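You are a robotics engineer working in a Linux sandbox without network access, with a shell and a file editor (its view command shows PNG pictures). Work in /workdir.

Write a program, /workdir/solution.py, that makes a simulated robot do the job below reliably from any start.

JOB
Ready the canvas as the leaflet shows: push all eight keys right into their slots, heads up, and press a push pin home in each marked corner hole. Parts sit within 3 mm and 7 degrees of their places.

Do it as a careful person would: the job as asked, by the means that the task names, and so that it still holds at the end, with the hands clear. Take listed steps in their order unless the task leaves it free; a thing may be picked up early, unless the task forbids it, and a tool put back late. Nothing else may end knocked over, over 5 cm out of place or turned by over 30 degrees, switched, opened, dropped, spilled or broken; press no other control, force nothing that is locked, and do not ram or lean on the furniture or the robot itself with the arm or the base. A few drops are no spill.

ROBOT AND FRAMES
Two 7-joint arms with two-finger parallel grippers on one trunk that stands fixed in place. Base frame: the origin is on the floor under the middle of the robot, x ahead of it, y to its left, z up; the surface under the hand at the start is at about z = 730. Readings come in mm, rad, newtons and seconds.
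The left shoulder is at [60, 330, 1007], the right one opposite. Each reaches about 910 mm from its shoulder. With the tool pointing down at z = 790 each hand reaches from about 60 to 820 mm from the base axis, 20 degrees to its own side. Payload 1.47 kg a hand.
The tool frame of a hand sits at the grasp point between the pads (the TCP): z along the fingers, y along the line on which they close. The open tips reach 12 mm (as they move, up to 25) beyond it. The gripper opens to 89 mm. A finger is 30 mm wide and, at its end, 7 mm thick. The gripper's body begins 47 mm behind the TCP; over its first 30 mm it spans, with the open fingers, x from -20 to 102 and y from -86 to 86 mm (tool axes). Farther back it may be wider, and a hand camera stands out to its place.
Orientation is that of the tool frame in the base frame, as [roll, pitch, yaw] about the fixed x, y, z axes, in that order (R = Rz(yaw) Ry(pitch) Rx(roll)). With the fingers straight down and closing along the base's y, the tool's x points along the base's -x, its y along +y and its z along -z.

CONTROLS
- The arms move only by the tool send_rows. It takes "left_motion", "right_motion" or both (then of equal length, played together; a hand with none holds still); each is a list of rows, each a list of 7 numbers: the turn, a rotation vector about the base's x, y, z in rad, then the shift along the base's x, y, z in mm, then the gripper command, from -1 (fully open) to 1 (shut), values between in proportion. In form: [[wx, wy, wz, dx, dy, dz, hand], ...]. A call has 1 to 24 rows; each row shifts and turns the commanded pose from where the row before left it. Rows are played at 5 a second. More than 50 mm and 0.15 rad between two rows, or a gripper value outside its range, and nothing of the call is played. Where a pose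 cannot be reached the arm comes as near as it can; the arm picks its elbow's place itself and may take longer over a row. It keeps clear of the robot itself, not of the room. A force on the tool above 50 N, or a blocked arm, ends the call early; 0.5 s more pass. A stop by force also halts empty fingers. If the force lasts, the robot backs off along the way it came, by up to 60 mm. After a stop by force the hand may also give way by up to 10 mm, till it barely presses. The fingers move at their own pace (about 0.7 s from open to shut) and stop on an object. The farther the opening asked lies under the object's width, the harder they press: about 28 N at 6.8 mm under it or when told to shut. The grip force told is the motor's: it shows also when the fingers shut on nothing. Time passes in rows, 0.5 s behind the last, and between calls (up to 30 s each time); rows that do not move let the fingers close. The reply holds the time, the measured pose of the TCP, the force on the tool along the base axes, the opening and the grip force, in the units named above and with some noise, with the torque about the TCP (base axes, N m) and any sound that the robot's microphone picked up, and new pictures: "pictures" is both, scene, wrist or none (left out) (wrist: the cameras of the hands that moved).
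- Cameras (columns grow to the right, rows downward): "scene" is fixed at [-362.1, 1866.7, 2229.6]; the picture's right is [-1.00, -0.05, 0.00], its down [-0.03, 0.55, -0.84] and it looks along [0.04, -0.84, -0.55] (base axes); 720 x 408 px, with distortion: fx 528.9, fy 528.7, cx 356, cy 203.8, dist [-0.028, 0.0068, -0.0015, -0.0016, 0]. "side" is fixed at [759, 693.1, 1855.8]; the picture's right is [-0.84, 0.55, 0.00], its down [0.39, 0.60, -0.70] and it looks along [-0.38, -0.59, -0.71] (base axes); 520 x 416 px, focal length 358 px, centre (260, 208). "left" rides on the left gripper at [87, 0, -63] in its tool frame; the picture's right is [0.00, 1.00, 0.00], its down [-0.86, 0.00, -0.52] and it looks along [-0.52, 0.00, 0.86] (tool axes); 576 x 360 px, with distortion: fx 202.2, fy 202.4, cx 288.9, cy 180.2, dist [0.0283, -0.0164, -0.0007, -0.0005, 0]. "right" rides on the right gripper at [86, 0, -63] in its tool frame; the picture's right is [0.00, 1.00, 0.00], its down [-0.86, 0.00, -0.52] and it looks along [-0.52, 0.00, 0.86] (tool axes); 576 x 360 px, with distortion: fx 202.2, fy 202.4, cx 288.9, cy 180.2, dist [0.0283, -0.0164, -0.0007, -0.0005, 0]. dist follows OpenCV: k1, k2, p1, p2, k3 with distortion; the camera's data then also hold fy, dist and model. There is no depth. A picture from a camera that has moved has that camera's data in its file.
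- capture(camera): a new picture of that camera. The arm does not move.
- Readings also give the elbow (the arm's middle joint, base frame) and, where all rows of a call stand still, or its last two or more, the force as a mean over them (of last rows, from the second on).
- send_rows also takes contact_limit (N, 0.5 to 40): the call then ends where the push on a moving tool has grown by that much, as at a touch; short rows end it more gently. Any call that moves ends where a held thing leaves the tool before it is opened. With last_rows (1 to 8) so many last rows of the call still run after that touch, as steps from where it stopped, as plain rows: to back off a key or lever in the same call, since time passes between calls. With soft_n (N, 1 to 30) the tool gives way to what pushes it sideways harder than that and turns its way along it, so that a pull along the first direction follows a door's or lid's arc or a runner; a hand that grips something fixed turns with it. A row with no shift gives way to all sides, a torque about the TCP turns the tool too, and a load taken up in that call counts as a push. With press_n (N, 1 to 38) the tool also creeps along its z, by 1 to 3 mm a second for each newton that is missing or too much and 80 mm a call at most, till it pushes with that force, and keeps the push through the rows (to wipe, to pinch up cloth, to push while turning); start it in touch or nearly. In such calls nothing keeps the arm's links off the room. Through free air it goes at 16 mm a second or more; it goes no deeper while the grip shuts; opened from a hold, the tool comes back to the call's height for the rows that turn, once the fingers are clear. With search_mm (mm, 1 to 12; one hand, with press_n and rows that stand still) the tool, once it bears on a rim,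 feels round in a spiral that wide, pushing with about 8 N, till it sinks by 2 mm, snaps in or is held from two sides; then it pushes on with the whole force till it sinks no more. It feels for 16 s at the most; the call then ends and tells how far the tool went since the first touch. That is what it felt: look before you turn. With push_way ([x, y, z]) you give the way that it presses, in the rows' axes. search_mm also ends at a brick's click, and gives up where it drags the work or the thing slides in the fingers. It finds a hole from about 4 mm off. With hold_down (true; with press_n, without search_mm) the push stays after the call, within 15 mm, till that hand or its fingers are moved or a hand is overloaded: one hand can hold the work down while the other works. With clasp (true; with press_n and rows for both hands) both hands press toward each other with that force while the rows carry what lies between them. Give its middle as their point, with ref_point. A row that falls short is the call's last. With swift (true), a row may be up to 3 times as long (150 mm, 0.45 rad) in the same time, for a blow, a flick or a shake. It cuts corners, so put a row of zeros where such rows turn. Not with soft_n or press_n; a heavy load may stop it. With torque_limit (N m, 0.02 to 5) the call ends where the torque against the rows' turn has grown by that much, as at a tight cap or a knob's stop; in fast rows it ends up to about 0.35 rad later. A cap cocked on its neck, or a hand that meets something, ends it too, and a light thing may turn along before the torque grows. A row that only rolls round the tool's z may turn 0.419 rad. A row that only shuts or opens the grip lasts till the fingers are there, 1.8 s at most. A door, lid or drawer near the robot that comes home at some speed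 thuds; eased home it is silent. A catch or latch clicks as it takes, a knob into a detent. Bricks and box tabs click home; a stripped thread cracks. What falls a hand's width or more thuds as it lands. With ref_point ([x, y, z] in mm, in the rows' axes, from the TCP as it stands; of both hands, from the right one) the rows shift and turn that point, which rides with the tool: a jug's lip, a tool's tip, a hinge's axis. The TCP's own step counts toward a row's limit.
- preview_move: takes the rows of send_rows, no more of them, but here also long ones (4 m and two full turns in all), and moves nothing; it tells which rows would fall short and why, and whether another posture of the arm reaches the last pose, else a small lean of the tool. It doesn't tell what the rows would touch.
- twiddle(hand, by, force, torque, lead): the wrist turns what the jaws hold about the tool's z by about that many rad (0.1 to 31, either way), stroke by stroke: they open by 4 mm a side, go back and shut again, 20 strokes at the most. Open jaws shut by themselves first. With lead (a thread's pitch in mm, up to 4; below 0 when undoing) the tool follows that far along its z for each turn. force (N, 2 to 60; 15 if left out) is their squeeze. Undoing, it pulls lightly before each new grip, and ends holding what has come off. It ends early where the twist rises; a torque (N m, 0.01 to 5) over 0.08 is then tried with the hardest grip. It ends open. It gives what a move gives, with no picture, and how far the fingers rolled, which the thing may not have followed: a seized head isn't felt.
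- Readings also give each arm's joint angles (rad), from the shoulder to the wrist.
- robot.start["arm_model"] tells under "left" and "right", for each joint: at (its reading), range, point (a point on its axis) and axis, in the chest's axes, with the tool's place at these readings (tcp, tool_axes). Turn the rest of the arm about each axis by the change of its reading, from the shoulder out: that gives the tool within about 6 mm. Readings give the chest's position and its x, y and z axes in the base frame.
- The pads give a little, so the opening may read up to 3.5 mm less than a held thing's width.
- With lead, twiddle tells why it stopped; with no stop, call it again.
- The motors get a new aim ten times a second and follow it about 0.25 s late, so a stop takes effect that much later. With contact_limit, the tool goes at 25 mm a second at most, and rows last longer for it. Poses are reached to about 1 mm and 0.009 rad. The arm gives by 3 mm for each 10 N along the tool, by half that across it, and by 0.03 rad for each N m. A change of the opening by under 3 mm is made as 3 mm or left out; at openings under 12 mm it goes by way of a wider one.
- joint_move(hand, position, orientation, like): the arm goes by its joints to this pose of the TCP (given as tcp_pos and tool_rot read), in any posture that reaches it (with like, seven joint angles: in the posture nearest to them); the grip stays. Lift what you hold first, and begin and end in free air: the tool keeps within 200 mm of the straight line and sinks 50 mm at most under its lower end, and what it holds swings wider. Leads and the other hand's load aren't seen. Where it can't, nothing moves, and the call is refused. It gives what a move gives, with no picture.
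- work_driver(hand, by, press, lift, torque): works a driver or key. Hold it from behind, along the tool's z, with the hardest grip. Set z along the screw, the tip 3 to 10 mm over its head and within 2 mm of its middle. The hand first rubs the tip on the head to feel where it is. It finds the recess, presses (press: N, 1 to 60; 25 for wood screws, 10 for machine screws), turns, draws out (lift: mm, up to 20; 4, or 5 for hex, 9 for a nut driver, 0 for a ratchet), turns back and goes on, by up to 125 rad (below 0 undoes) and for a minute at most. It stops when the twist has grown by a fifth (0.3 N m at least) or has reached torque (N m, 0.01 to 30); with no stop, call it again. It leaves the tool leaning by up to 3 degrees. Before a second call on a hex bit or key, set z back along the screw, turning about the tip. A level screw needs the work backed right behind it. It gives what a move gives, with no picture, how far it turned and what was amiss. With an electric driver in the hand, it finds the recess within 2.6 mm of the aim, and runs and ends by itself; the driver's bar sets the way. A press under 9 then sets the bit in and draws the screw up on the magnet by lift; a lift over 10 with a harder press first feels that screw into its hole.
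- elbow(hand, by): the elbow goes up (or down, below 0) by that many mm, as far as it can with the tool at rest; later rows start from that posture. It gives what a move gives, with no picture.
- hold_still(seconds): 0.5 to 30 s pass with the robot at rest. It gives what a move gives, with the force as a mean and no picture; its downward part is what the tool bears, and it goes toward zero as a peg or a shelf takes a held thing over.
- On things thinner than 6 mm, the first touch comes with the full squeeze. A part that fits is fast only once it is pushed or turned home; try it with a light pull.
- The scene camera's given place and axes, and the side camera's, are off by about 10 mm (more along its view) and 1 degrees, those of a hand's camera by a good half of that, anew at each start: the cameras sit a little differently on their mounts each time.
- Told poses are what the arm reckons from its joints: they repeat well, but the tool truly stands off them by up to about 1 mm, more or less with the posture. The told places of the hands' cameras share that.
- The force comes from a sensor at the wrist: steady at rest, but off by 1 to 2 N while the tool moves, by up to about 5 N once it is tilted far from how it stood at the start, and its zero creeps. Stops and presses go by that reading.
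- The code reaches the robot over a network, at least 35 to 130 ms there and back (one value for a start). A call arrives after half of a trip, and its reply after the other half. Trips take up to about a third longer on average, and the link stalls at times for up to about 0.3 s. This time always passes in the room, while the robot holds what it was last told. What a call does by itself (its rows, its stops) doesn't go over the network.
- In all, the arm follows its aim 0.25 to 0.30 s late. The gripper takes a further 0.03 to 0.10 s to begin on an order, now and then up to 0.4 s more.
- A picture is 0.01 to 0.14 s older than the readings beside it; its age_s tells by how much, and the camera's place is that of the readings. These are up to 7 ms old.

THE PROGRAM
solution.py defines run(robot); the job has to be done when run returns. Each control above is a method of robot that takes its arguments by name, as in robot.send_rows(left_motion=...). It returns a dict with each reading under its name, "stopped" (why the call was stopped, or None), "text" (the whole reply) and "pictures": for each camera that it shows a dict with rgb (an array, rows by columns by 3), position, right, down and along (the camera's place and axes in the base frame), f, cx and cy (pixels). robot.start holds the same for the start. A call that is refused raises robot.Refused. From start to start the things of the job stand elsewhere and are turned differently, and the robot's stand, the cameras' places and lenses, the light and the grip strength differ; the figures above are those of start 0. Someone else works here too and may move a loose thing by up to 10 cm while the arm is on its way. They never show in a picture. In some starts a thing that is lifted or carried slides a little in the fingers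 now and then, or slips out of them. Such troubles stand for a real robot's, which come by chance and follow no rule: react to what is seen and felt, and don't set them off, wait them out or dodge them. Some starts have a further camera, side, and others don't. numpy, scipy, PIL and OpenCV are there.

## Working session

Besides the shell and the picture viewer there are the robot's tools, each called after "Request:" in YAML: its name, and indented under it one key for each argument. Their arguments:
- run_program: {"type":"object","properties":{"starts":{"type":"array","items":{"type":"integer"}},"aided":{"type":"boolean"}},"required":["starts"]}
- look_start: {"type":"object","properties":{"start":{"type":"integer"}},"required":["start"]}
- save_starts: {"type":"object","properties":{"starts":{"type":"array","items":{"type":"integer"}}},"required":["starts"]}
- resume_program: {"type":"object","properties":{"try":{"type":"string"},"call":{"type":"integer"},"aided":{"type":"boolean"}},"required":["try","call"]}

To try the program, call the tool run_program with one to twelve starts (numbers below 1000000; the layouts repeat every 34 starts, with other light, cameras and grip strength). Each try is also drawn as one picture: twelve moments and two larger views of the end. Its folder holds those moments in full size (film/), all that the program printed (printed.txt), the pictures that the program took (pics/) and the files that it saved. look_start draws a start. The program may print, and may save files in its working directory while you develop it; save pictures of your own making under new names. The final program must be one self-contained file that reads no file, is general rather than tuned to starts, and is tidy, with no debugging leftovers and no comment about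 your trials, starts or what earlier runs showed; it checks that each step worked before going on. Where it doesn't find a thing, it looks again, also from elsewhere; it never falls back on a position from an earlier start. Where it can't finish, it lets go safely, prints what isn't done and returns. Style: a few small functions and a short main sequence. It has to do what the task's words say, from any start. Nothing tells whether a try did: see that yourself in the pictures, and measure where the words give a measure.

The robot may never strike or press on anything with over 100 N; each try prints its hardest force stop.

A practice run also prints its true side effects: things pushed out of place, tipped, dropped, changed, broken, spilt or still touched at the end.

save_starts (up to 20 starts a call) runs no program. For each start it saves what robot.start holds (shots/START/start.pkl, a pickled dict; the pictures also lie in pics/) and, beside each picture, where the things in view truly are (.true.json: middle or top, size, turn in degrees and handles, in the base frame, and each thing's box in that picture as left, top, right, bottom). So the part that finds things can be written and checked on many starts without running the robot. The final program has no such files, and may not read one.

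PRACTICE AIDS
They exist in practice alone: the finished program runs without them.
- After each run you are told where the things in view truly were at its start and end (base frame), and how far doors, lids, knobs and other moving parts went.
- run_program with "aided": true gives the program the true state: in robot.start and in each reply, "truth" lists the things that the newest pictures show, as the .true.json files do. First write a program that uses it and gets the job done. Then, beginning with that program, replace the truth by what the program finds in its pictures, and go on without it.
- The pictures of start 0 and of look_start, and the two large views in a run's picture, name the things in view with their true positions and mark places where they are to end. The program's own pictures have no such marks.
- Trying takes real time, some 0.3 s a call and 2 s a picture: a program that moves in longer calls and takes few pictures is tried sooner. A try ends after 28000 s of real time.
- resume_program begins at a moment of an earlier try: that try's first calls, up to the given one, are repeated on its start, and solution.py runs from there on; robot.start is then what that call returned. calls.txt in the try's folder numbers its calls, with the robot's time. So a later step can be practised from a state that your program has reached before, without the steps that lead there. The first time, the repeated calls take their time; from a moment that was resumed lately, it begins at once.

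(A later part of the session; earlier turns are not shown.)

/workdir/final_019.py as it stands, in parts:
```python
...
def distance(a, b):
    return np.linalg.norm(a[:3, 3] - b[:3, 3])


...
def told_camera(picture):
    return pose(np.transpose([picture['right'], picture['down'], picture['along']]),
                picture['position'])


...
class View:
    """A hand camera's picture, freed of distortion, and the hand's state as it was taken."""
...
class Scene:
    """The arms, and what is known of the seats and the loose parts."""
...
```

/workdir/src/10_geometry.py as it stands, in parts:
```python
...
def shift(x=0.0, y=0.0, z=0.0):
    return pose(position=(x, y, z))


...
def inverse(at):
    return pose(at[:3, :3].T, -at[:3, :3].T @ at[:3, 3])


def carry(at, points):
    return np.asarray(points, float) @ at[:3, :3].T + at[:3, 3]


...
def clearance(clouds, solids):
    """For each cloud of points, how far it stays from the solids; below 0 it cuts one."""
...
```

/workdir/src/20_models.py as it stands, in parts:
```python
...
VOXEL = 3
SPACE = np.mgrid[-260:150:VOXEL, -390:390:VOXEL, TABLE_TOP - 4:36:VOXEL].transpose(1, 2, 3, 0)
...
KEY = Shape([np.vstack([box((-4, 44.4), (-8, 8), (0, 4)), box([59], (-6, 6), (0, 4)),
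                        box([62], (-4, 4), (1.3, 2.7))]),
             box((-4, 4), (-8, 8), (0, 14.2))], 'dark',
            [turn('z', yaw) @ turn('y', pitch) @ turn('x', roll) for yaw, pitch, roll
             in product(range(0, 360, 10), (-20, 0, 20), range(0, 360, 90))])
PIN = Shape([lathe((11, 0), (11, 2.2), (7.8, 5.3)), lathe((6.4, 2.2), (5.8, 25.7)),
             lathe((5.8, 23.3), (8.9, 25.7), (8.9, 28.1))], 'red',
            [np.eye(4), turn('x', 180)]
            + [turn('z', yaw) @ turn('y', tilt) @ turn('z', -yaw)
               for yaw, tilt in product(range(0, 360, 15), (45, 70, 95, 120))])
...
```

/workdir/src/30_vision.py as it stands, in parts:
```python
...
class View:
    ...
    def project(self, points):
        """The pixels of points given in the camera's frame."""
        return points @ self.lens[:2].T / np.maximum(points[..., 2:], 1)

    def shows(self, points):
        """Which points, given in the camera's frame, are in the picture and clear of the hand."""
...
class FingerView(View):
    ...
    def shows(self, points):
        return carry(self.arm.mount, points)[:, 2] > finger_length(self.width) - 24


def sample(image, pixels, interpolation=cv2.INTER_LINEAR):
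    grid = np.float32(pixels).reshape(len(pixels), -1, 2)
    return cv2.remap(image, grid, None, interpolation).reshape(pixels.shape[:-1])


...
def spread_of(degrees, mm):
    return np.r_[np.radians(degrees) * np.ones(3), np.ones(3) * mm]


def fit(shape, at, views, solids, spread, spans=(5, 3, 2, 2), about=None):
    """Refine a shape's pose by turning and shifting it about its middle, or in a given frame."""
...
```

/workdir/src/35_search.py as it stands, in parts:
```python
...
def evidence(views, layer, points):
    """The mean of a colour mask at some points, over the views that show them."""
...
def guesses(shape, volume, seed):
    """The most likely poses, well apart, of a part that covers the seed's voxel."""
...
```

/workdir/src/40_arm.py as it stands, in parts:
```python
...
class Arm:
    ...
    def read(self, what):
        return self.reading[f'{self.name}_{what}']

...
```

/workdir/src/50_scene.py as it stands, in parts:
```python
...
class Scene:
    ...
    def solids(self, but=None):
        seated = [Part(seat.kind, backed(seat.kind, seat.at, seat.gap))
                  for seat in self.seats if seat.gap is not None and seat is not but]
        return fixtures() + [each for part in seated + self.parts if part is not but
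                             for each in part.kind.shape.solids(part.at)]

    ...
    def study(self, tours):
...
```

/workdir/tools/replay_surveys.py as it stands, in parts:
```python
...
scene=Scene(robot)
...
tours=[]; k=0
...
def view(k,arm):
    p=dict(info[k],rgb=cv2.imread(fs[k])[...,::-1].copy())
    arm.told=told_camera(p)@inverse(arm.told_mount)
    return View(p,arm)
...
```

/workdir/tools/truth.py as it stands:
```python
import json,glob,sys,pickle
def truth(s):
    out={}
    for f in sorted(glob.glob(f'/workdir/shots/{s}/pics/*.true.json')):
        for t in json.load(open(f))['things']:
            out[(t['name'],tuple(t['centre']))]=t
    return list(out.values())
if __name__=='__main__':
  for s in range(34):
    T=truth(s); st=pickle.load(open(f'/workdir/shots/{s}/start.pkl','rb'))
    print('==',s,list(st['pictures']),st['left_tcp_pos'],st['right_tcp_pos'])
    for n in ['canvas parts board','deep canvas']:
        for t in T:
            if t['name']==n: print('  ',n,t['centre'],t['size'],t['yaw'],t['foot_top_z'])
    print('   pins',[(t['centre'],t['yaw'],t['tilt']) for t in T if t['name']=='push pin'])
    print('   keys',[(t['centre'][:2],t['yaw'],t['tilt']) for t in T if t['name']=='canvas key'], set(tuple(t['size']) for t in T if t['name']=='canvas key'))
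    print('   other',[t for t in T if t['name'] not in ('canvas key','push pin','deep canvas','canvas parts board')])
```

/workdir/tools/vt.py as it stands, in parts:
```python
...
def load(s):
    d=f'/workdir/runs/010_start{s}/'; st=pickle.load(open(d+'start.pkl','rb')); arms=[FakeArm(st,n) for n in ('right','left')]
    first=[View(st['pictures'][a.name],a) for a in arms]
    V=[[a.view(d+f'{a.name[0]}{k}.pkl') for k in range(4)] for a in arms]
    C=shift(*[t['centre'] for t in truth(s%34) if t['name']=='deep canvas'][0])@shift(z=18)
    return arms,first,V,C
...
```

View /workdir/view/k129.png

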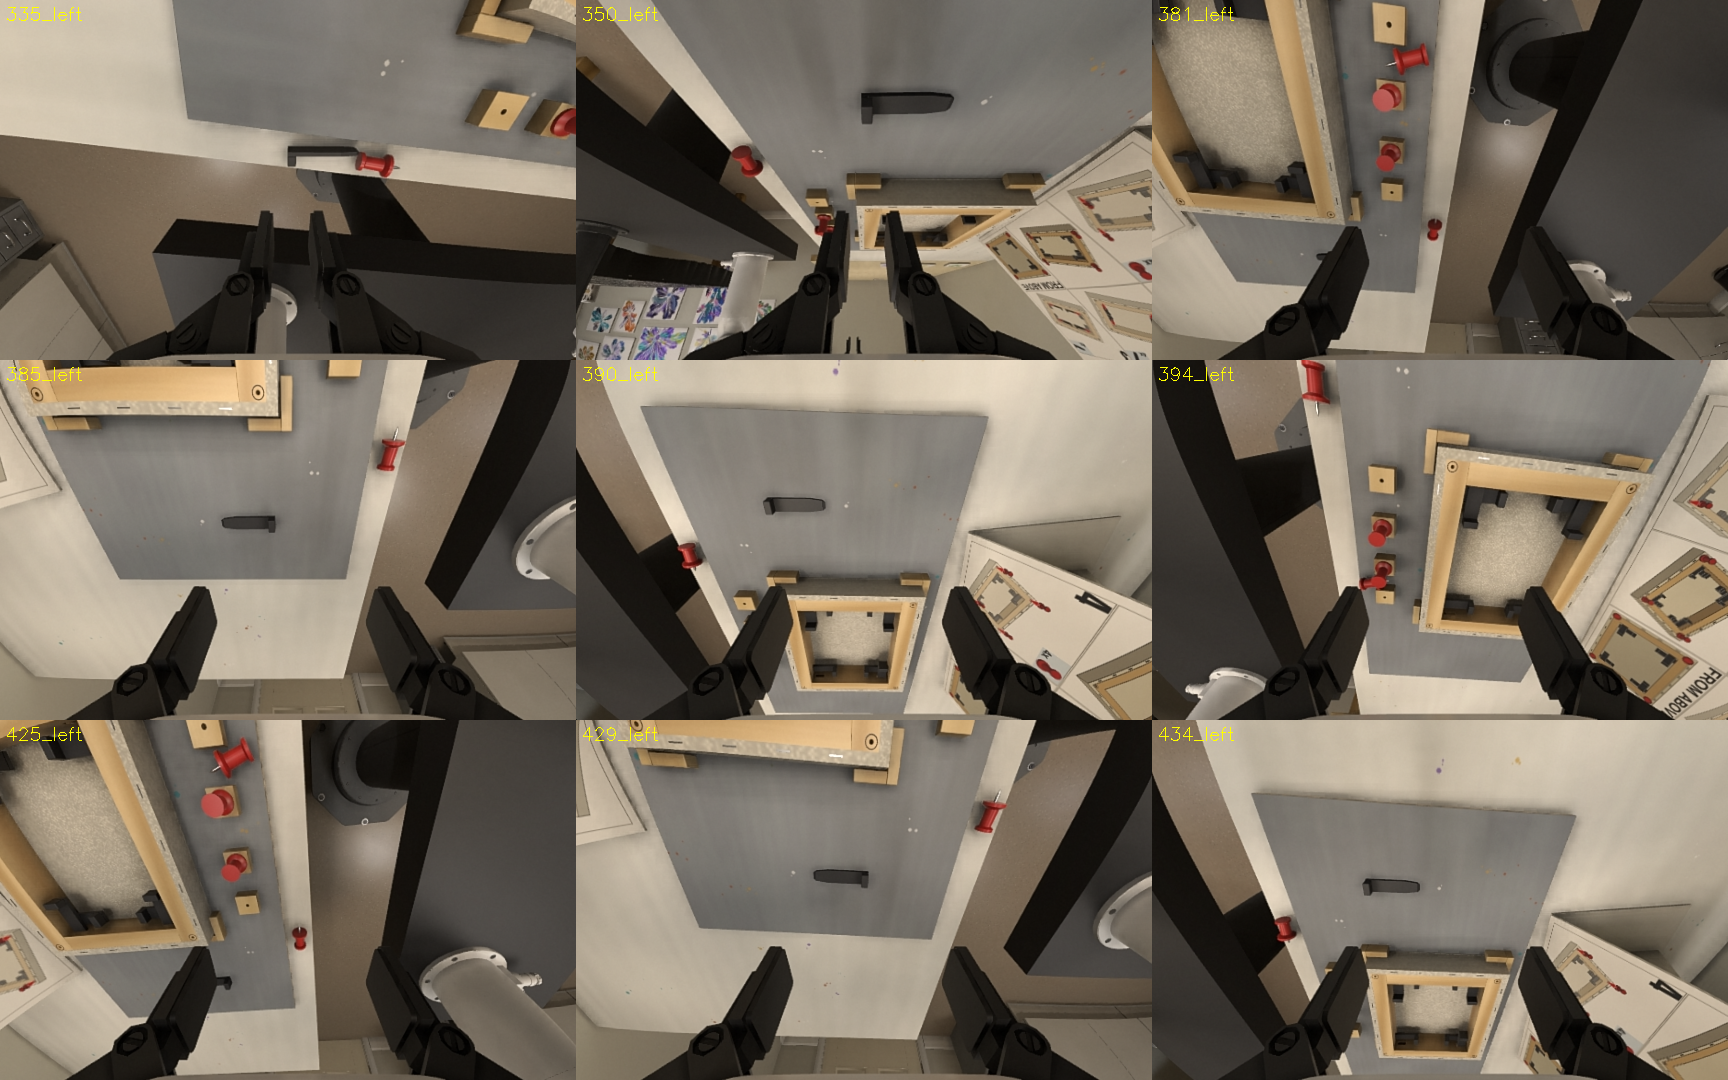

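```bash
cd /workdir && cat > /tmp/dbg129.py <<'EOF'
import sys
src=open('/workdir/tools/replay_surveys.py').read().split("for n,k in enumerate(tours):")[0]
sys.argv=['x','019','129']; exec(src)
def go(k):
    ts=[[view(k+4*a+j,arm) for j in range(4)] for a,arm in enumerate(scene.arms)]
    for s in scene.seats: s.gap=None
    scene.study(ts); return sum(ts,[])
go(tours[0])
for n in (3,4,5):
    views=go(tours[n]); shape=KEY
    scene.parts=[p for p in scene.parts if p.kind is Pin]; solids=scene.solids()
    volume = evidence(views, shape.layer, SPACE)
    likely = volume > 0.05
    points = SPACE[likely][:, None]
    volume[likely] *= clearance(points, solids) > -1
    seeds = gaussian_filter(volume, 1.2)
    true=shift(-90,237.2,-35.6)
    c=np.int32((carry(true,KEY.core)-SPACE[0,0,0])/VOXEL+0.5)
    print('survey',n,'true cover',volume[tuple(c.T)].mean(),'seed max',seeds[tuple(c.T)].max(),'fit',fit(shape,true,views,solids,spread_of(15,4),(6,4,3,2,2))[1])
    for v in views:
        loc=carry(inverse(v.camera),carry(true,KEY.core)); sh=v.shows(loc)
        if sh.any(): print('   view',v.arm.name,round(sh.mean(),2),'dark',sample(v.masks['dark'],v.project(loc))[sh].mean().round(2),'wood',sample(v.masks['wood'],v.project(loc))[sh].mean().round(2),'fit',round(fit(shape,true,[v],solids,spread_of(15,4),(6,4,3,2,2))[1],2))
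    for _ in range(13):
        seed = np.unravel_index(seeds.argmax(), seeds.shape)
        fits = [fit(shape, guess, views, solids, spread_of(15, 4), (6, 4, 3, 2, 2)) for guess in guesses(shape, volume, seed)]
        at, score = max(fits, key=lambda each: each[1], default=(None, 0))
        print('  ',SPACE[seed],round(float(seeds[seed]),2),len(fits),round(score,2),None if at is None else (at[:3,3],at[:3,0],at[:3,2]))
        seeds[np.linalg.norm(SPACE - SPACE[seed], axis=-1) < 15] = 0
EOF
python3 /tmp/dbg129.py
```

```text
survey 3 true cover 0.5691359 seed max 0.65396804 fit 0.83739835
   view right 1.0 dark 0.0 wood 0.0 fit 0.0
   view right 1.0 dark 0.93 wood 0.0 fit 1.0
   view left 1.0 dark 0.92 wood 0.0 fit 1.0
   view left 1.0 dark 0.9 wood 0.0 fit 0.99
   [-50  63 -21] 0.85 7 0.48 (array([-63.6,  72.1,  -4.3]), array([-0., -1.,  0.]), array([0.5, 0. , 0.9]))
   [-59  66  -3] 0.85 7 0.36 (array([-55. ,  63. , -11.3]), array([-0.2, -0.9,  0.3]), array([-1. ,  0.2, -0.1]))
   [ 61  60 -21] 0.8 7 0.42 (array([ 68. ,  78.6, -18.4]), array([ 0.1, -1. , -0.1]), array([-1. , -0.1, -0.2]))
   [ 55 -66  -3] 0.79 7 0.57 (array([ 68.8, -59.5, -15.7]), array([ 0.1,  1. , -0.2]), array([-0.9,  0.2,  0.3]))
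   [-56  48 -15] 0.77 7 0.51 (array([-68.2,  75.5,   7.6]), array([-0., -1., -0.]), array([ 0.9,  0. , -0.4]))
   [-56 -72 -12] 0.77 7 0.45 (array([-64.5, -78.8,  -5. ]), array([-0.,  1.,  0.]), array([0.6, 0. , 0.8]))
   [ 61 -57 -21] 0.77 7 0.39 (array([ 41.7, -87.4, -23.4]), array([ 0.6,  0.8, -0.1]), array([-0. ,  0.2,  1. ]))
   [-50  78  -6] 0.77 7 0.51 (array([-63.7,  82.2,   4.4]), array([-0., -1., -0.]), array([ 0.5,  0. , -0.9]))
   [52 66 -3] 0.74 7 0.37 (array([49.3, 87.7, -3.5]), array([ 0.3, -0.9, -0.3]), array([ 1. ,  0.3, -0. ]))
   [-176   87  -24] 0.73 7 0.26 (array([-170.2,   91.5,  -14.9]), array([-0. , -0.9,  0.3]), array([-1. ,  0. , -0.1]))
   [ 43  75 -12] 0.7 7 0.37 (array([ 58.1,  55.6, -25.2]), array([-0.7,  0.6,  0.4]), array([ 0.6,  0.8, -0.3]))
   [-59  33 -15] 0.69 7 0.51 (array([-68.3,  75.4,   7.8]), array([-0., -1., -0.]), array([ 0.9,  0. , -0.3]))
   [-59  51   3] 0.69 7 0.46 (array([-62.1,  80.7,  -3.6]), array([-0., -1.,  0.]), array([0.3, 0. , 1. ]))
survey 4 true cover 0.59364855 seed max 0.70192826 fit 0.84586465
   view right 1.0 dark 0.0 wood 0.0 fit 0.0
   view right 1.0 dark 0.93 wood 0.0 fit 1.0
   view left 0.56 dark 0.92 wood 0.0 fit 0.87
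   view left 1.0 dark 0.92 wood 0.0 fit 1.0
   view left 1.0 dark 0.9 wood 0.0 fit 0.99
   [ 52 -66  -3] 0.86 7 0.36 (array([ 62.7, -53.4,  -8.7]), array([-0.8, -0.5, -0.2]), array([ 0.5, -0.9,  0.1]))
   [-59  69  -3] 0.86 7 0.43 (array([-69.5,  70.7,   6.8]), array([ 0. , -1. , -0.1]), array([ 1. ,  0. , -0.1]))
   [ 58 -60 -21] 0.86 7 0.57 (array([ 66.9, -55.9,  -9.7]), array([-0.1, -1. , -0.1]), array([-1. ,  0.1,  0.1]))
   [-50  63 -18] 0.82 7 0.44 (array([-57.2,  42.4,  -8. ]), array([ 0.3,  0.9, -0.4]), array([-1. ,  0.3,  0. ]))
   [52 69 -6] 0.81 7 0.4 (array([50. , 74.5, -4.6]), array([ 0.4, -0.8, -0.4]), array([0.9, 0.4, 0.1]))
   [-56 -72 -12] 0.79 7 0.43 (array([-62.3, -82.4,   2.1]), array([-0.,  1.,  0.]), array([-0.,  0., -1.]))
   [ 46 -69 -18] 0.77 7 0.38 (array([ 42.8, -85.6, -21.7]), array([ 0.6,  0.8, -0.1]), array([-0.3,  0.3,  0.9]))
   [-53  48 -18] 0.77 7 0.51 (array([-50.8,  83. , -28.2]), array([-0.3, -0.9,  0.4]), array([0.8, 0. , 0.6]))
   [ 52 -81  -6] 0.77 7 0.44 (array([ 62.5, -74.1,  -2.8]), array([-0.1,  1. ,  0.1]), array([ 0.2,  0.2, -1. ]))
   [ 61  60 -21] 0.76 7 0.46 (array([ 66.2,  62.8, -17. ]), array([0. , 1. , 0.1]), array([-0.8, -0. ,  0.7]))
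   [-50  81  -6] 0.75 7 0.51 (array([-63.3,  79.7,  -5.1]), array([-0., -1.,  0.]), array([ 0.5, -0. ,  0.8]))
   [-59  54   3] 0.74 7 0.48 (array([-62.4,  81.4,  -5.1]), array([-0., -1.,  0.]), array([0.5, 0. , 0.9]))
   [-176  -87  -24] 0.74 7 0.32 (array([-170.5,  -75.7,  -16.8]), array([-0.1,  1. ,  0.3]), array([-1. , -0. , -0.2]))
survey 5 true cover 0.7251704 seed max 0.8760413 fit 0.945418
   view right 0.23 dark 0.02 wood 0.0 fit 0.07
   view right 1.0 dark 0.91 wood 0.0 fit 1.0
   view left 0.71 dark 0.92 wood 0.0 fit 1.0
   view left 1.0 dark 0.93 wood 0.0 fit 1.0
   view left 1.0 dark 0.9 wood 0.0 fit 1.0
   [-86 237 -30] 0.88 7 0.95 (array([-90. , 237.2, -35.6]), array([1., 0., 0.]), array([-0.,  0.,  1.]))
   [-62  57   6] 0.87 7 0.51 (array([-70.8,  65.3,   9.5]), array([ 0. , -1. , -0.1]), array([1., 0., 0.]))
   [-50  60 -21] 0.84 7 0.49 (array([-51.3,  53. , -18. ]), array([ 0.1,  1. , -0.1]), array([-1. ,  0.1, -0. ]))
   [-29  81 -24] 0.84 7 0.59 (array([-29.3,  89.9, -32.3]), array([-1. , -0.1,  0.1]), array([ 0.1, -0.4,  0.9]))
   [-62  69  -3] 0.84 7 0.5 (array([-62.9,  82.7,  -0.6]), array([-0., -1.,  0.]), array([0.1, 0. , 1. ]))
   [-71 237 -30] 0.83 7 0.95 (array([-90. , 237.2, -35.6]), array([1., 0., 0.]), array([-0.,  0.,  1.]))
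   [-47 -75 -24] 0.83 7 0.39 (array([-61.7, -68.3, -15.4]), array([ 0.9, -0.3, -0.3]), array([-0.4, -0.9, -0.1]))
   [-59 -75  -9] 0.83 7 0.57 (array([-62.8, -93. ,   1. ]), array([-0. ,  1. ,  0.1]), array([ 0.1,  0.1, -1. ]))
   [ 61 -60 -21] 0.83 7 0.42 (array([ 74.8, -72.8, -23.2]), array([-0.1,  1. ,  0. ]), array([-1. , -0.1,  0.1]))
   [-44  81 -24] 0.81 7 0.54 (array([-58.4,  58.4, -12.5]), array([ 0.5,  0.8, -0.4]), array([-0.4, -0.3, -0.9]))
   [ 55 -69  -6] 0.81 7 0.33 (array([ 60.2, -88.6, -15.1]), array([ 0.1,  1. , -0.1]), array([0.2, 0.1, 1. ]))
   [-179  -84  -24] 0.8 7 0.32 (array([-172.8,  -87.7,  -14.3]), array([0., 1., 0.]), array([-0.8,  0. , -0.5]))
   [-260 -186   33] 0.76 7 0.43 (array([-260.4, -193.1,   47. ]), array([-0.8, -0. , -0.6]), array([ 0.6, -0. , -0.8]))
```

```bash
cd /workdir && cat > /tmp/dbg_deep.py <<'EOF'
import sys,time
start=sys.argv[1]; ns=[int(a) for a in sys.argv[2:]]
src=open('/workdir/tools/replay_surveys.py').read().split("for n,k in enumerate(tours):")[0]
sys.argv=['x','019',start]; exec(src)
def go(k):
    ts=[[view(k+4*a+j,arm) for j in range(4)] for a,arm in enumerate(scene.arms)]
    for s in scene.seats: s.gap=None
    scene.study(ts); return sum(ts,[])
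go(tours[0])
for n in ns:
    views=go(tours[n]); solids=scene.solids()
    for shape,name in ((KEY,'key'),(PIN,'pin')):
        t=time.process_time()
        volume = evidence(views, shape.layer, SPACE)
        likely = volume > 0.05
        points = SPACE[likely][:, None]
        volume[likely] *= clearance(points, solids) > -1
        seeds = gaussian_filter(volume, 1.2)
        for p in scene.parts:
            if p.kind.shape is shape:
                gaps = clearance(points, shape.solids(p.at)); volume[likely] *= gaps > 4; seeds[likely] *= np.clip(gaps / 25 - 0.2, 0, 1)
        out=[]
        for r in range(60):
            seed = np.unravel_index(seeds.argmax(), seeds.shape)
            fits = [fit(shape, guess, views, solids, spread_of(15, 4), (6, 4, 3, 2, 2)) for guess in guesses(shape, volume, seed)]
            at, score = max(fits, key=lambda each: each[1], default=(None, 0))
            if score>0.6: out.append((r,round(float(seeds[seed]),2),round(float(score),2),at[:3,3].round().tolist()))
            last=seeds[seed]
            seeds[np.linalg.norm(SPACE - SPACE[seed], axis=-1) < 15] = 0
        print(start,n,name,'last seed',round(float(last),2),f'{time.process_time()-t:.0f}s',out,flush=True)
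EOF
export OMP_NUM_THREADS=1 OPENBLAS_NUM_THREADS=1; (python3 /tmp/dbg_deep.py 129 3 4 -1 > /tmp/d1.txt) & (python3 /tmp/dbg_deep.py 125 -1 -2 > /tmp/d2.txt; python3 /tmp/dbg_deep.py 131 -1 1 >> /tmp/d2.txt); wait; cat /tmp/d1.txt /tmp/d2.txt
```

```text
129 3 key last seed 0.54 36s [(18, 0.67, 0.84, [-90.0, 237.0, -36.0]), (22, 0.64, 0.84, [-90.0, 237.0, -36.0]), (23, 0.64, 0.84, [-90.0, 237.0, -36.0]), (30, 0.6, 0.84, [-90.0, 237.0, -36.0]), (37, 0.58, 0.72, [59.0, 55.0, -16.0]), (49, 0.56, 0.63, [135.0, -141.0, 40.0])]
129 3 pin last seed 0.17 8s [(8, 0.27, 0.94, [-217.0, 147.0, -36.0]), (15, 0.25, 0.76, [-189.0, -67.0, -24.0]), (19, 0.23, 0.94, [-217.0, 147.0, -36.0]), (21, 0.22, 0.9, [-162.0, -58.0, -24.0]), (26, 0.21, 0.62, [-157.0, 31.0, 5.0]), (33, 0.21, 0.65, [-157.0, -30.0, 5.0]), (34, 0.2, 0.96, [-217.0, 147.0, -36.0]), (39, 0.2, 0.71, [-189.0, -67.0, -25.0]), (43, 0.19, 0.96, [-217.0, 146.0, -36.0]), (52, 0.18, 0.82, [-189.0, -67.0, -24.0])]
129 4 key last seed 0.55 36s [(13, 0.71, 0.85, [-90.0, 237.0, -36.0]), (31, 0.63, 0.85, [-90.0, 237.0, -36.0]), (32, 0.63, 0.85, [-90.0, 237.0, -36.0]), (44, 0.59, 0.85, [-90.0, 237.0, -36.0])]
129 4 pin last seed 0.17 7s [(45, 0.18, 0.95, [-217.0, 147.0, -35.0])]
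129 -1 key last seed 0.59 37s [(34, 0.63, 0.71, [59.0, 55.0, -16.0]), (44, 0.61, 0.82, [59.0, -56.0, -16.0])]
129 -1 pin last seed 0.23 17s [(1, 0.64, 0.79, [-88.0, -113.0, 26.0]), (3, 0.61, 0.8, [-87.0, -112.0, 0.0]), (7, 0.5, 0.71, [-87.0, 113.0, 26.0]), (8, 0.49, 1.0, [87.0, -112.0, 0.0]), (9, 0.48, 0.92, [87.0, 112.0, 0.0]), (10, 0.45, 0.62, [87.0, 110.0, 26.0]), (12, 0.42, 0.74, [-87.0, 113.0, 28.0]), (16, 0.4, 0.99, [87.0, -112.0, 0.0]), (20, 0.38, 0.99, [87.0, -112.0, 0.0]), (22, 0.37, 0.9, [86.0, 112.0, 0.0]), (23, 0.36, 0.64, [88.0, -111.0, 27.0]), (35, 0.32, 0.84, [-87.0, 112.0, 1.0]), (41, 0.29, 0.96, [-87.0, -112.0, 0.0]), (47, 0.27, 0.94, [87.0, 112.0, -0.0]), (49, 0.26, 0.92, [87.0, 112.0, -0.0]), (52, 0.25, 0.69, [-87.0, 113.0, 27.0]), (53, 0.24, 0.71, [-87.0, 113.0, 27.0])]
125 -1 key last seed 0.58 37s [(18, 0.7, 0.66, [51.0, 56.0, -8.0]), (37, 0.64, 0.74, [58.0, 55.0, -16.0]), (48, 0.6, 0.62, [52.0, -55.0, -8.0]), (55, 0.59, 0.74, [58.0, 55.0, -16.0])]
125 -1 pin last seed 0.26 18s [(1, 0.71, 0.99, [-86.0, 112.0, 1.0]), (4, 0.64, 0.68, [-86.0, -112.0, -1.0]), (9, 0.52, 1.0, [87.0, 112.0, 0.0]), (10, 0.5, 0.98, [87.0, -112.0, -0.0]), (11, 0.44, 0.75, [-86.0, -113.0, 0.0]), (12, 0.43, 0.64, [87.0, -111.0, 27.0]), (15, 0.41, 0.63, [88.0, -111.0, 27.0]), (16, 0.4, 1.0, [87.0, 112.0, 0.0]), (17, 0.4, 0.71, [-87.0, 113.0, 27.0]), (20, 0.38, 1.0, [87.0, 112.0, 0.0]), (22, 0.38, 0.99, [87.0, 112.0, 0.0]), (23, 0.38, 0.96, [87.0, -112.0, -0.0]), (25, 0.37, 0.71, [-88.0, -113.0, 26.0]), (26, 0.37, 0.99, [87.0, 112.0, 0.0]), (27, 0.37, 0.96, [87.0, -112.0, 0.0]), (28, 0.36, 1.0, [87.0, 112.0, 0.0]), (31, 0.34, 1.0, [87.0, 112.0, 0.0]), (34, 0.34, 0.99, [-87.0, -112.0, 0.0]), (36, 0.33, 0.91, [-87.0, -112.0, 0.0]), (37, 0.32, 0.65, [88.0, -111.0, 27.0]), (39, 0.32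, 0.64, [-86.0, 112.0, 2.0]), (41, 0.31, 0.71, [-87.0, 113.0, 27.0]), (47, 0.29, 0.94, [-86.0, 112.0, 1.0]), (49, 0.29, 1.0, [-87.0, -112.0, 0.0]), (50, 0.28, 0.94, [87.0, 112.0, 0.0]), (54, 0.27, 0.67, [88.0, -111.0, 27.0])]
125 -2 key last seed 0.54 39s [(13, 0.71, 0.62, [51.0, 57.0, -9.0]), (22, 0.64, 0.75, [58.0, 55.0, -16.0]), (34, 0.61, 0.74, [58.0, 55.0, -16.0])]
125 -2 pin last seed 0.18 8s [(10, 0.24, 0.98, [-191.0, 137.0, -25.0]), (19, 0.21, 0.62, [-156.0, -30.0, 5.0]), (20, 0.21, 0.96, [-191.0, -132.0, -24.0]), (22, 0.21, 0.98, [-191.0, 137.0, -25.0]), (26, 0.21, 0.98, [-191.0, 137.0, -25.0]), (42, 0.19, 0.68, [-173.0, -152.0, -29.0]), (53, 0.18, 0.98, [-191.0, 137.0, -25.0])]
131 -1 key last seed 0.58 37s [(51, 0.59, 0.84, [60.0, -55.0, -16.0]), (59, 0.58, 0.7, [-188.0, 79.0, -42.0])]
131 -1 pin last seed 0.28 18s [(0, 0.68, 0.98, [-87.0, -112.0, 0.0]), (1, 0.68, 0.99, [-87.0, 112.0, 0.0]), (5, 0.6, 0.69, [-87.0, -114.0, 27.0]), (7, 0.5, 0.77, [89.0, -112.0, -0.0]), (8, 0.49, 0.89, [87.0, 112.0, -0.0]), (9, 0.48, 0.67, [88.0, -114.0, 27.0]), (10, 0.46, 0.75, [86.0, 112.0, -0.0]), (11, 0.46, 0.89, [87.0, 112.0, -0.0]), (12, 0.46, 0.72, [-87.0, -111.0, 4.0]), (13, 0.46, 0.95, [-87.0, -112.0, 0.0]), (16, 0.41, 0.86, [88.0, -112.0, -0.0]), (18, 0.41, 0.85, [87.0, -112.0, -0.0]), (20, 0.4, 0.83, [88.0, -112.0, -0.0]), (21, 0.4, 0.9, [87.0, 112.0, -0.0]), (26, 0.39, 0.89, [87.0, 112.0, -0.0]), (32, 0.37, 0.78, [89.0, -112.0, -0.0]), (35, 0.36, 0.87, [87.0, 112.0, -0.0]), (43, 0.32, 0.63, [-87.0, 112.0, 1.0]), (48, 0.31, 0.78, [88.0, -112.0, -0.0]), (55, 0.29, 0.66, [88.0, 113.0, 26.0]), (58, 0.28, 0.66, [87.0, -113.0, 27.0])]
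131 1 key last seed 0.55 38s [(0, 0.83, 0.7, [-190.0, 90.0, -42.0]), (17, 0.67, 0.71, [-190.0, 90.0, -42.0]), (33, 0.61, 0.78, [-17.0, 241.0, -36.0]), (36, 0.61, 0.69, [-21.0, -242.0, -26.0]), (47, 0.58, 0.8, [-194.0, 89.0, -44.0]), (54, 0.56, 0.67, [-20.0, -199.0, -38.0])]
131 1 pin last seed 0.19 8s [(23, 0.24, 0.69, [-183.0, -148.0, -28.0]), (46, 0.2, 0.73, [-193.0, -124.0, -21.0]), (58, 0.19, 0.98, [-194.0, -124.0, -25.0])]
```

```bash
cd /workdir && cat tools/off.py; grep -n -A24 "^def find_parts" src/35_search.py; ls runs | tr '\n' ' '
```

```text
# offline harness with the whole program
import pickle,glob,sys,time,os
sys.path.insert(0,'/workdir/tools')
from truth import truth
__name__='offline'
for f in sorted(glob.glob('/workdir/src/[1-6]*.py'))+['/workdir/tools/dbg.py']: exec(compile(open(f).read(),f,'exec'))
_src=open('/workdir/tools/vt.py').read(); exec(_src[_src.index('def draw'):])
class FakeRobot:
    Refused=RuntimeError
    def __init__(s,start): s.start=start
def run_dir(s): return sorted(glob.glob(f'/workdir/runs/*_start{s}'))[-1]
def view_of(sc,f,mount=False):
    d=pickle.load(open(f,'rb')); a=[x for x in sc.arms if x.name==d.get('arm','right' if os.path.basename(f)[0]=='r' else 'left')][0]
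    a.note(d['r']); a.told=told_camera(d['pic'])@inverse(a.told_mount)
    if mount: a.mount=d['mount']; a.base=d.get('base',a.base)
    v=View(d['pic'],a); v.d=d; v.n=os.path.basename(f)[1:4]; return v
def scene_of(s,d=None,study=True):
    d=d or run_dir(s); p=d+'/start.pkl'
    sc=Scene(FakeRobot(pickle.load(open(p if os.path.exists(p) else f'/workdir/shots/{s%34}/start.pkl','rb'))))
    fs=sorted(glob.glob(d+'/v*.pkl'))[:8] or [f'{d}/{h}{k}.pkl' for h in 'rl' for k in range(4)]
    sc.views=[view_of(sc,f) for f in fs]
    if study: sc.study([sc.views[:4],sc.views[4:]])
    return sc
43:def find_parts(shape, count, views, solids):
44-    """The poses of up to `count` parts of a shape that lie outside the known solids."""
45-    volume = evidence(views, shape.layer, SPACE)
46-    likely = volume > 0.05
47-    points = SPACE[likely][:, None]
48-    volume[likely] *= clearance(points, solids) > -1
49-    seeds, found = gaussian_filter(volume, 1.2), []
50-    for _ in range(count + 12):
51-        if len(found) == count:
52-            break
53-        seed = np.unravel_index(seeds.argmax(), seeds.shape)
54-        fits = [fit(shape, guess, views, solids, spread_of(15, 4), (6, 4, 3, 2, 2))
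55-                for guess in guesses(shape, volume, seed)]
56-        at, score = max(fits, key=lambda each: each[1], default=(None, 0))
57-        find_parts.log.append((seeds[seed], SPACE[seed], sorted([round(float(f[1]), 2) for f in fits])[::-1], at))
58-        seeds[np.linalg.norm(SPACE - SPACE[seed], axis=-1) < 15] = 0
59-        if score > 0.7 and all(distance(at, other) > 10 for other in found):
60-            found.append(at)
61-            gaps = clearance(points, shape.solids(at))
62-            volume[likely] *= gaps > 4
63-            seeds[likely] *= np.clip(gaps / 25 - 0.2, 0, 1)
64-    return found
65-
66-
67-def gauge(kind, home, views, unseen):
002_start1 004_start0 005_start20 006_start20 007_start11 007_start24 007_start5 007_start7 008_start7 009_start7 010_start34 010_start36 010_start37 010_start40 010_start43 010_start47 010_start52 010_start55 010_start56 010_start61 010_start63 010_start64 011_start69 011_start72 011_start76 011_start78 011_start80 011_start82 011_start83 011_start84 011_start85 011_start87 011_start91 011_start92 012_start102 012_start109 013_start50 013_start57 013_start86 013_start98 014_start132 014_start70 014_start81 014_start90 015_start39 015_start41 015_start45 015_start54 015_start59 015_start60 015_start62 015_start65 016_start66 016_start67 016_start79 016_start93 016_start96 016_start99 017_start103 017_start105 017_start106 017_start108 017_start110 017_start111 017_start112 017_start114 018_start116 018_start117 018_start118 018_start119 019_start120 019_start121 019_start123 019_start125 019_start126 019_start129 019_start131 019_start133 019_start134 019_start135 019_start136 019_start137 020_start121 021_start125 022_start133 023_start134 024_start125 025_start135 026_start131 027_start131 
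```

Request:
save_starts:
  starts: [120,121,123,126,133,134,135,136,137]

```text
shots/120: start.pkl, pics/000_scene.true.json, pics/000_right.true.json, pics/000_left.true.json, pics/000_side.true.json
shots/121: start.pkl, pics/000_scene.true.json, pics/000_right.true.json, pics/000_left.true.json, pics/000_side.true.json
shots/123: start.pkl, pics/000_scene.true.json, pics/000_right.true.json, pics/000_left.true.json, pics/000_side.true.json
shots/126: start.pkl, pics/000_scene.true.json, pics/000_right.true.json, pics/000_left.true.json, pics/000_side.true.json
shots/133: start.pkl, pics/000_scene.true.json, pics/000_right.true.json, pics/000_left.true.json, pics/000_side.true.json
shots/134: start.pkl, pics/000_scene.true.json, pics/000_right.true.json, pics/000_left.true.json, pics/000_side.true.json
shots/135: start.pkl, pics/000_scene.true.json, pics/000_right.true.json, pics/000_left.true.json, pics/000_side.true.json
shots/136: start.pkl, pics/000_scene.true.json, pics/000_right.true.json, pics/000_left.true.json, pics/000_side.true.json
shots/137: start.pkl, pics/000_scene.true.json, pics/000_right.true.json, pics/000_left.true.json, pics/000_side.true.json
```

```bash
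cd /workdir && cat > tools/t_search.py <<'EOF'
# redo all surveys of some tries offline; list the finds that cut into solids, come late or are missing
import sys,re,glob,json,pickle,cv2,os,numpy as np
np.set_printoptions(suppress=True,precision=1,linewidth=200)
g={'__name__':'x'}; exec(open('/workdir/final_019.py').read(),g); globals().update({k:v for k,v in g.items() if not k.startswith('__')})
LOG=[]
def find_parts(shape, count, views, solids):
    volume = evidence(views, shape.layer, SPACE)
    likely = volume > 0.05
    points = SPACE[likely][:, None]
    volume[likely] *= clearance(points, solids) > -1
    seeds, found = gaussian_filter(volume, 1.2), []
    for r in range(count + 45):
        if len(found) == count:
            break
        seed = np.unravel_index(seeds.argmax(), seeds.shape)
        fits = [fit(shape, guess, views, solids, spread_of(15, 4), (6, 4, 3, 2, 2))
                for guess in guesses(shape, volume, seed)]
        at, score = max(fits, key=lambda each: each[1], default=(None, 0))
        seeds[np.linalg.norm(SPACE - SPACE[seed], axis=-1) < 15] = 0
        if score > 0.7 and all(distance(at, other) > 10 for other in found):
            cut=float(clearance(carry(at, shape.core), solids))
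            LOG.append((shape.layer,r-len(found),round(float(score),2),round(cut,1),at[:3,3].round().tolist(),at[:3,2].round(1).tolist()))
            if cut<-4: continue
            found.append(at)
            gaps = clearance(points, shape.solids(at))
            volume[likely] *= gaps > 4
            seeds[likely] *= np.clip(gaps / 25 - 0.2, 0, 1)
    if len(found)<count: LOG.append((shape.layer,99,0,0,'MISSING',count-len(found)))
    return found
g['find_parts']=find_parts
class R: pass
ALL=[]
for d in sys.argv[2:]:
    start=d.split('start')[1]; robot=R(); p=d+'/start.pkl'
    robot.start=pickle.load(open(p if os.path.exists(p) else f'/workdir/shots/{start}/start.pkl','rb'))
    scene=Scene(robot)
    fs=[f for f in sorted(glob.glob(f'{d}/pics/*.png'),key=lambda f:int(os.path.basename(f).split('_')[0])) if '/000_' not in f]
    info=[json.load(open(f[:-3]+'json')) for f in fs]
    high=[abs(i['position'][2]-961)<8 and abs(i['along'][2]+0.856)<0.02 for i in info]
    tours=[]; k=0
    while k<len(fs)-7:
        if all(high[k:k+8]) and all('right' in f for f in fs[k:k+4]) and all('left' in f for f in fs[k+4:k+8]): tours.append(k); k+=8
        else: k+=1
    def view(k,arm):
        p=dict(info[k],rgb=cv2.imread(fs[k])[...,::-1].copy())
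        arm.told=told_camera(p)@inverse(arm.told_mount)
        return View(p,arm)
    for n,k in enumerate(tours):
        for s in scene.seats: s.gap=None
        LOG.clear()
        scene.study([[view(k+4*a+j,arm) for j in range(4)] for a,arm in enumerate(scene.arms)])
        ALL+=LOG
        for l in LOG:
            if l[1]>4 or l[3]<-2.5 or l[2]<0.8: print(d[-12:],n,os.path.basename(fs[k]),l,flush=True)
pickle.dump(ALL,open(sys.argv[1],'wb'))
EOF
export OMP_NUM_THREADS=1 OPENBLAS_NUM_THREADS=1; (python3 tools/t_search.py /tmp/s1.pkl runs/019* runs/016* > /tmp/s1.txt 2>&1) & python3 tools/t_search.py /tmp/s2.pkl runs/018* runs/017* runs/015* > /tmp/s2.txt 2>&1; wait; cat /tmp/s1.txt /tmp/s2.txt
```

```text
019_start129 3 360_right.png ('dark', 18, 0.84, -0.2, [-90.0, 237.0, -36.0], [-0.0, 0.0, 1.0])
019_start129 4 404_right.png ('dark', 13, 0.85, -0.0, [-90.0, 237.0, -36.0], [0.0, 0.0, 1.0])
/016_start96 2 238_right.png ('red', 0, 0.76, 0.2, [-129.0, -100.0, -25.0], [-0.9, -0.4, -0.0])
018_start119 1 121_right.png ('dark', 0, 0.77, -1.2, [11.0, 32.0, -33.0], [-0.0, -0.0, 1.0])
017_start106 1 162_right.png ('dark', 0, 0.76, -6.6, [47.0, 181.0, -27.0], [0.9, -0.3, -0.3])
017_start106 1 162_right.png ('dark', 1, 0.83, -10.9, [54.0, 178.0, -33.0], [0.0, 0.0, -1.0])
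017_start111 0 009_right.png ('red', 0, 0.79, 2.3, [-184.0, 85.0, -24.0], [0.1, 1.0, -0.1])
017_start111 1 166_right.png ('red', 99, 0, 0, 'MISSING', 1)
/015_start62 2 208_right.png ('dark', 0, 0.78, -3.2, [-16.0, 241.0, -24.0], [0.1, 0.2, -1.0])
/015_start62 7 686_right.png ('red', 0, 0.75, 2.7, [-129.0, -99.0, -24.0], [-0.9, -0.4, -0.0])
/015_start65 1 151_right.png ('red', 0, 0.77, 0.9, [-171.0, 171.0, -26.0], [-1.0, 0.2, -0.1])
/015_start65 2 326_right.png ('red', 0, 0.79, 1.8, [-170.0, 173.0, -24.0], [-1.0, 0.2, -0.1])
/015_start65 3 421_right.png ('red', 0, 0.72, 2.2, [-171.0, 173.0, -24.0], [-1.0, 0.2, -0.1])
/015_start65 3 421_right.png ('red', 0, 0.78, -0.2, [-215.0, -86.0, -37.0], [0.9, -0.1, 0.4])
```

```bash
cd /workdir && grep -n "survey\|scene\|parts\|pin \[" runs/017_start111/log.txt | head -30 | cut -c1-420; python3 - <<'EOF'
import cv2,glob,numpy as np,os,pickle
A=pickle.load(open('/tmp/s1.pkl','rb'))+pickle.load(open('/tmp/s2.pkl','rb'))
c=np.array([l[3] for l in A if l[1]!=99]); print(len(c),np.sort(c)[:12])
fs=sorted(glob.glob('/workdir/runs/017_start111/pics/*.png'),key=lambda f:int(os.path.basename(f).split('_')[0]))
k=[i for i,f in enumerate(fs) if f.endswith('166_right.png')][0]
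ims=[cv2.putText(cv2.imread(f),f[-13:-4],(5,20),0,0.6,(0,255,255),1) for f in fs[k:k+8]]; ims.append(0*ims[0])
cv2.imwrite('/workdir/view/p111.png',np.vstack([np.hstack(ims[i:i+3]) for i in range(0,9,3)]))
EOF
```

```text
3:   54 survey right 0.93 [680.22 -81.34 775.43] -0.22
4:   54 survey left 0.95 [678.66 -80.61 774.74] -0.01
37:  246 survey right 0.91 [680.35 -81.61 775.08] -0.56
38:  246 survey left 0.75 [678.29 -79.9  776.01] -0.28
44:  312 survey right 0.95 [679.82 -81.06 775.44] -0.50
45:  312 survey left 0.92 [678.91 -80.29 775.78] -0.24
103:  585 survey right 0.95 [680.53 -82.22 775.01] -0.25
104:  585 survey left 0.70 [678.81 -81.06 776.15] 0.01
170:  826 survey right 0.78 [680.24 -80.95 775.07] -0.33
171:  826 survey left 0.70 [678.42 -81.1  775.63] 0.07
179:  902 survey right 0.84 [680.03 -81.35 775.27] -0.32
180:  902 survey left 0.77 [677.28 -81.09 775.39] 0.04
201: 1017 survey right 0.83 [680.77 -81.82 775.53] -0.26
202: 1017 survey left 0.84 [678.02 -80.64 775.42] 0.02
1264 [-10.9  -6.6  -3.2  -1.9  -1.6  -1.6  -1.5  -1.5  -1.5  -1.5  -1.5  -1.4]
```

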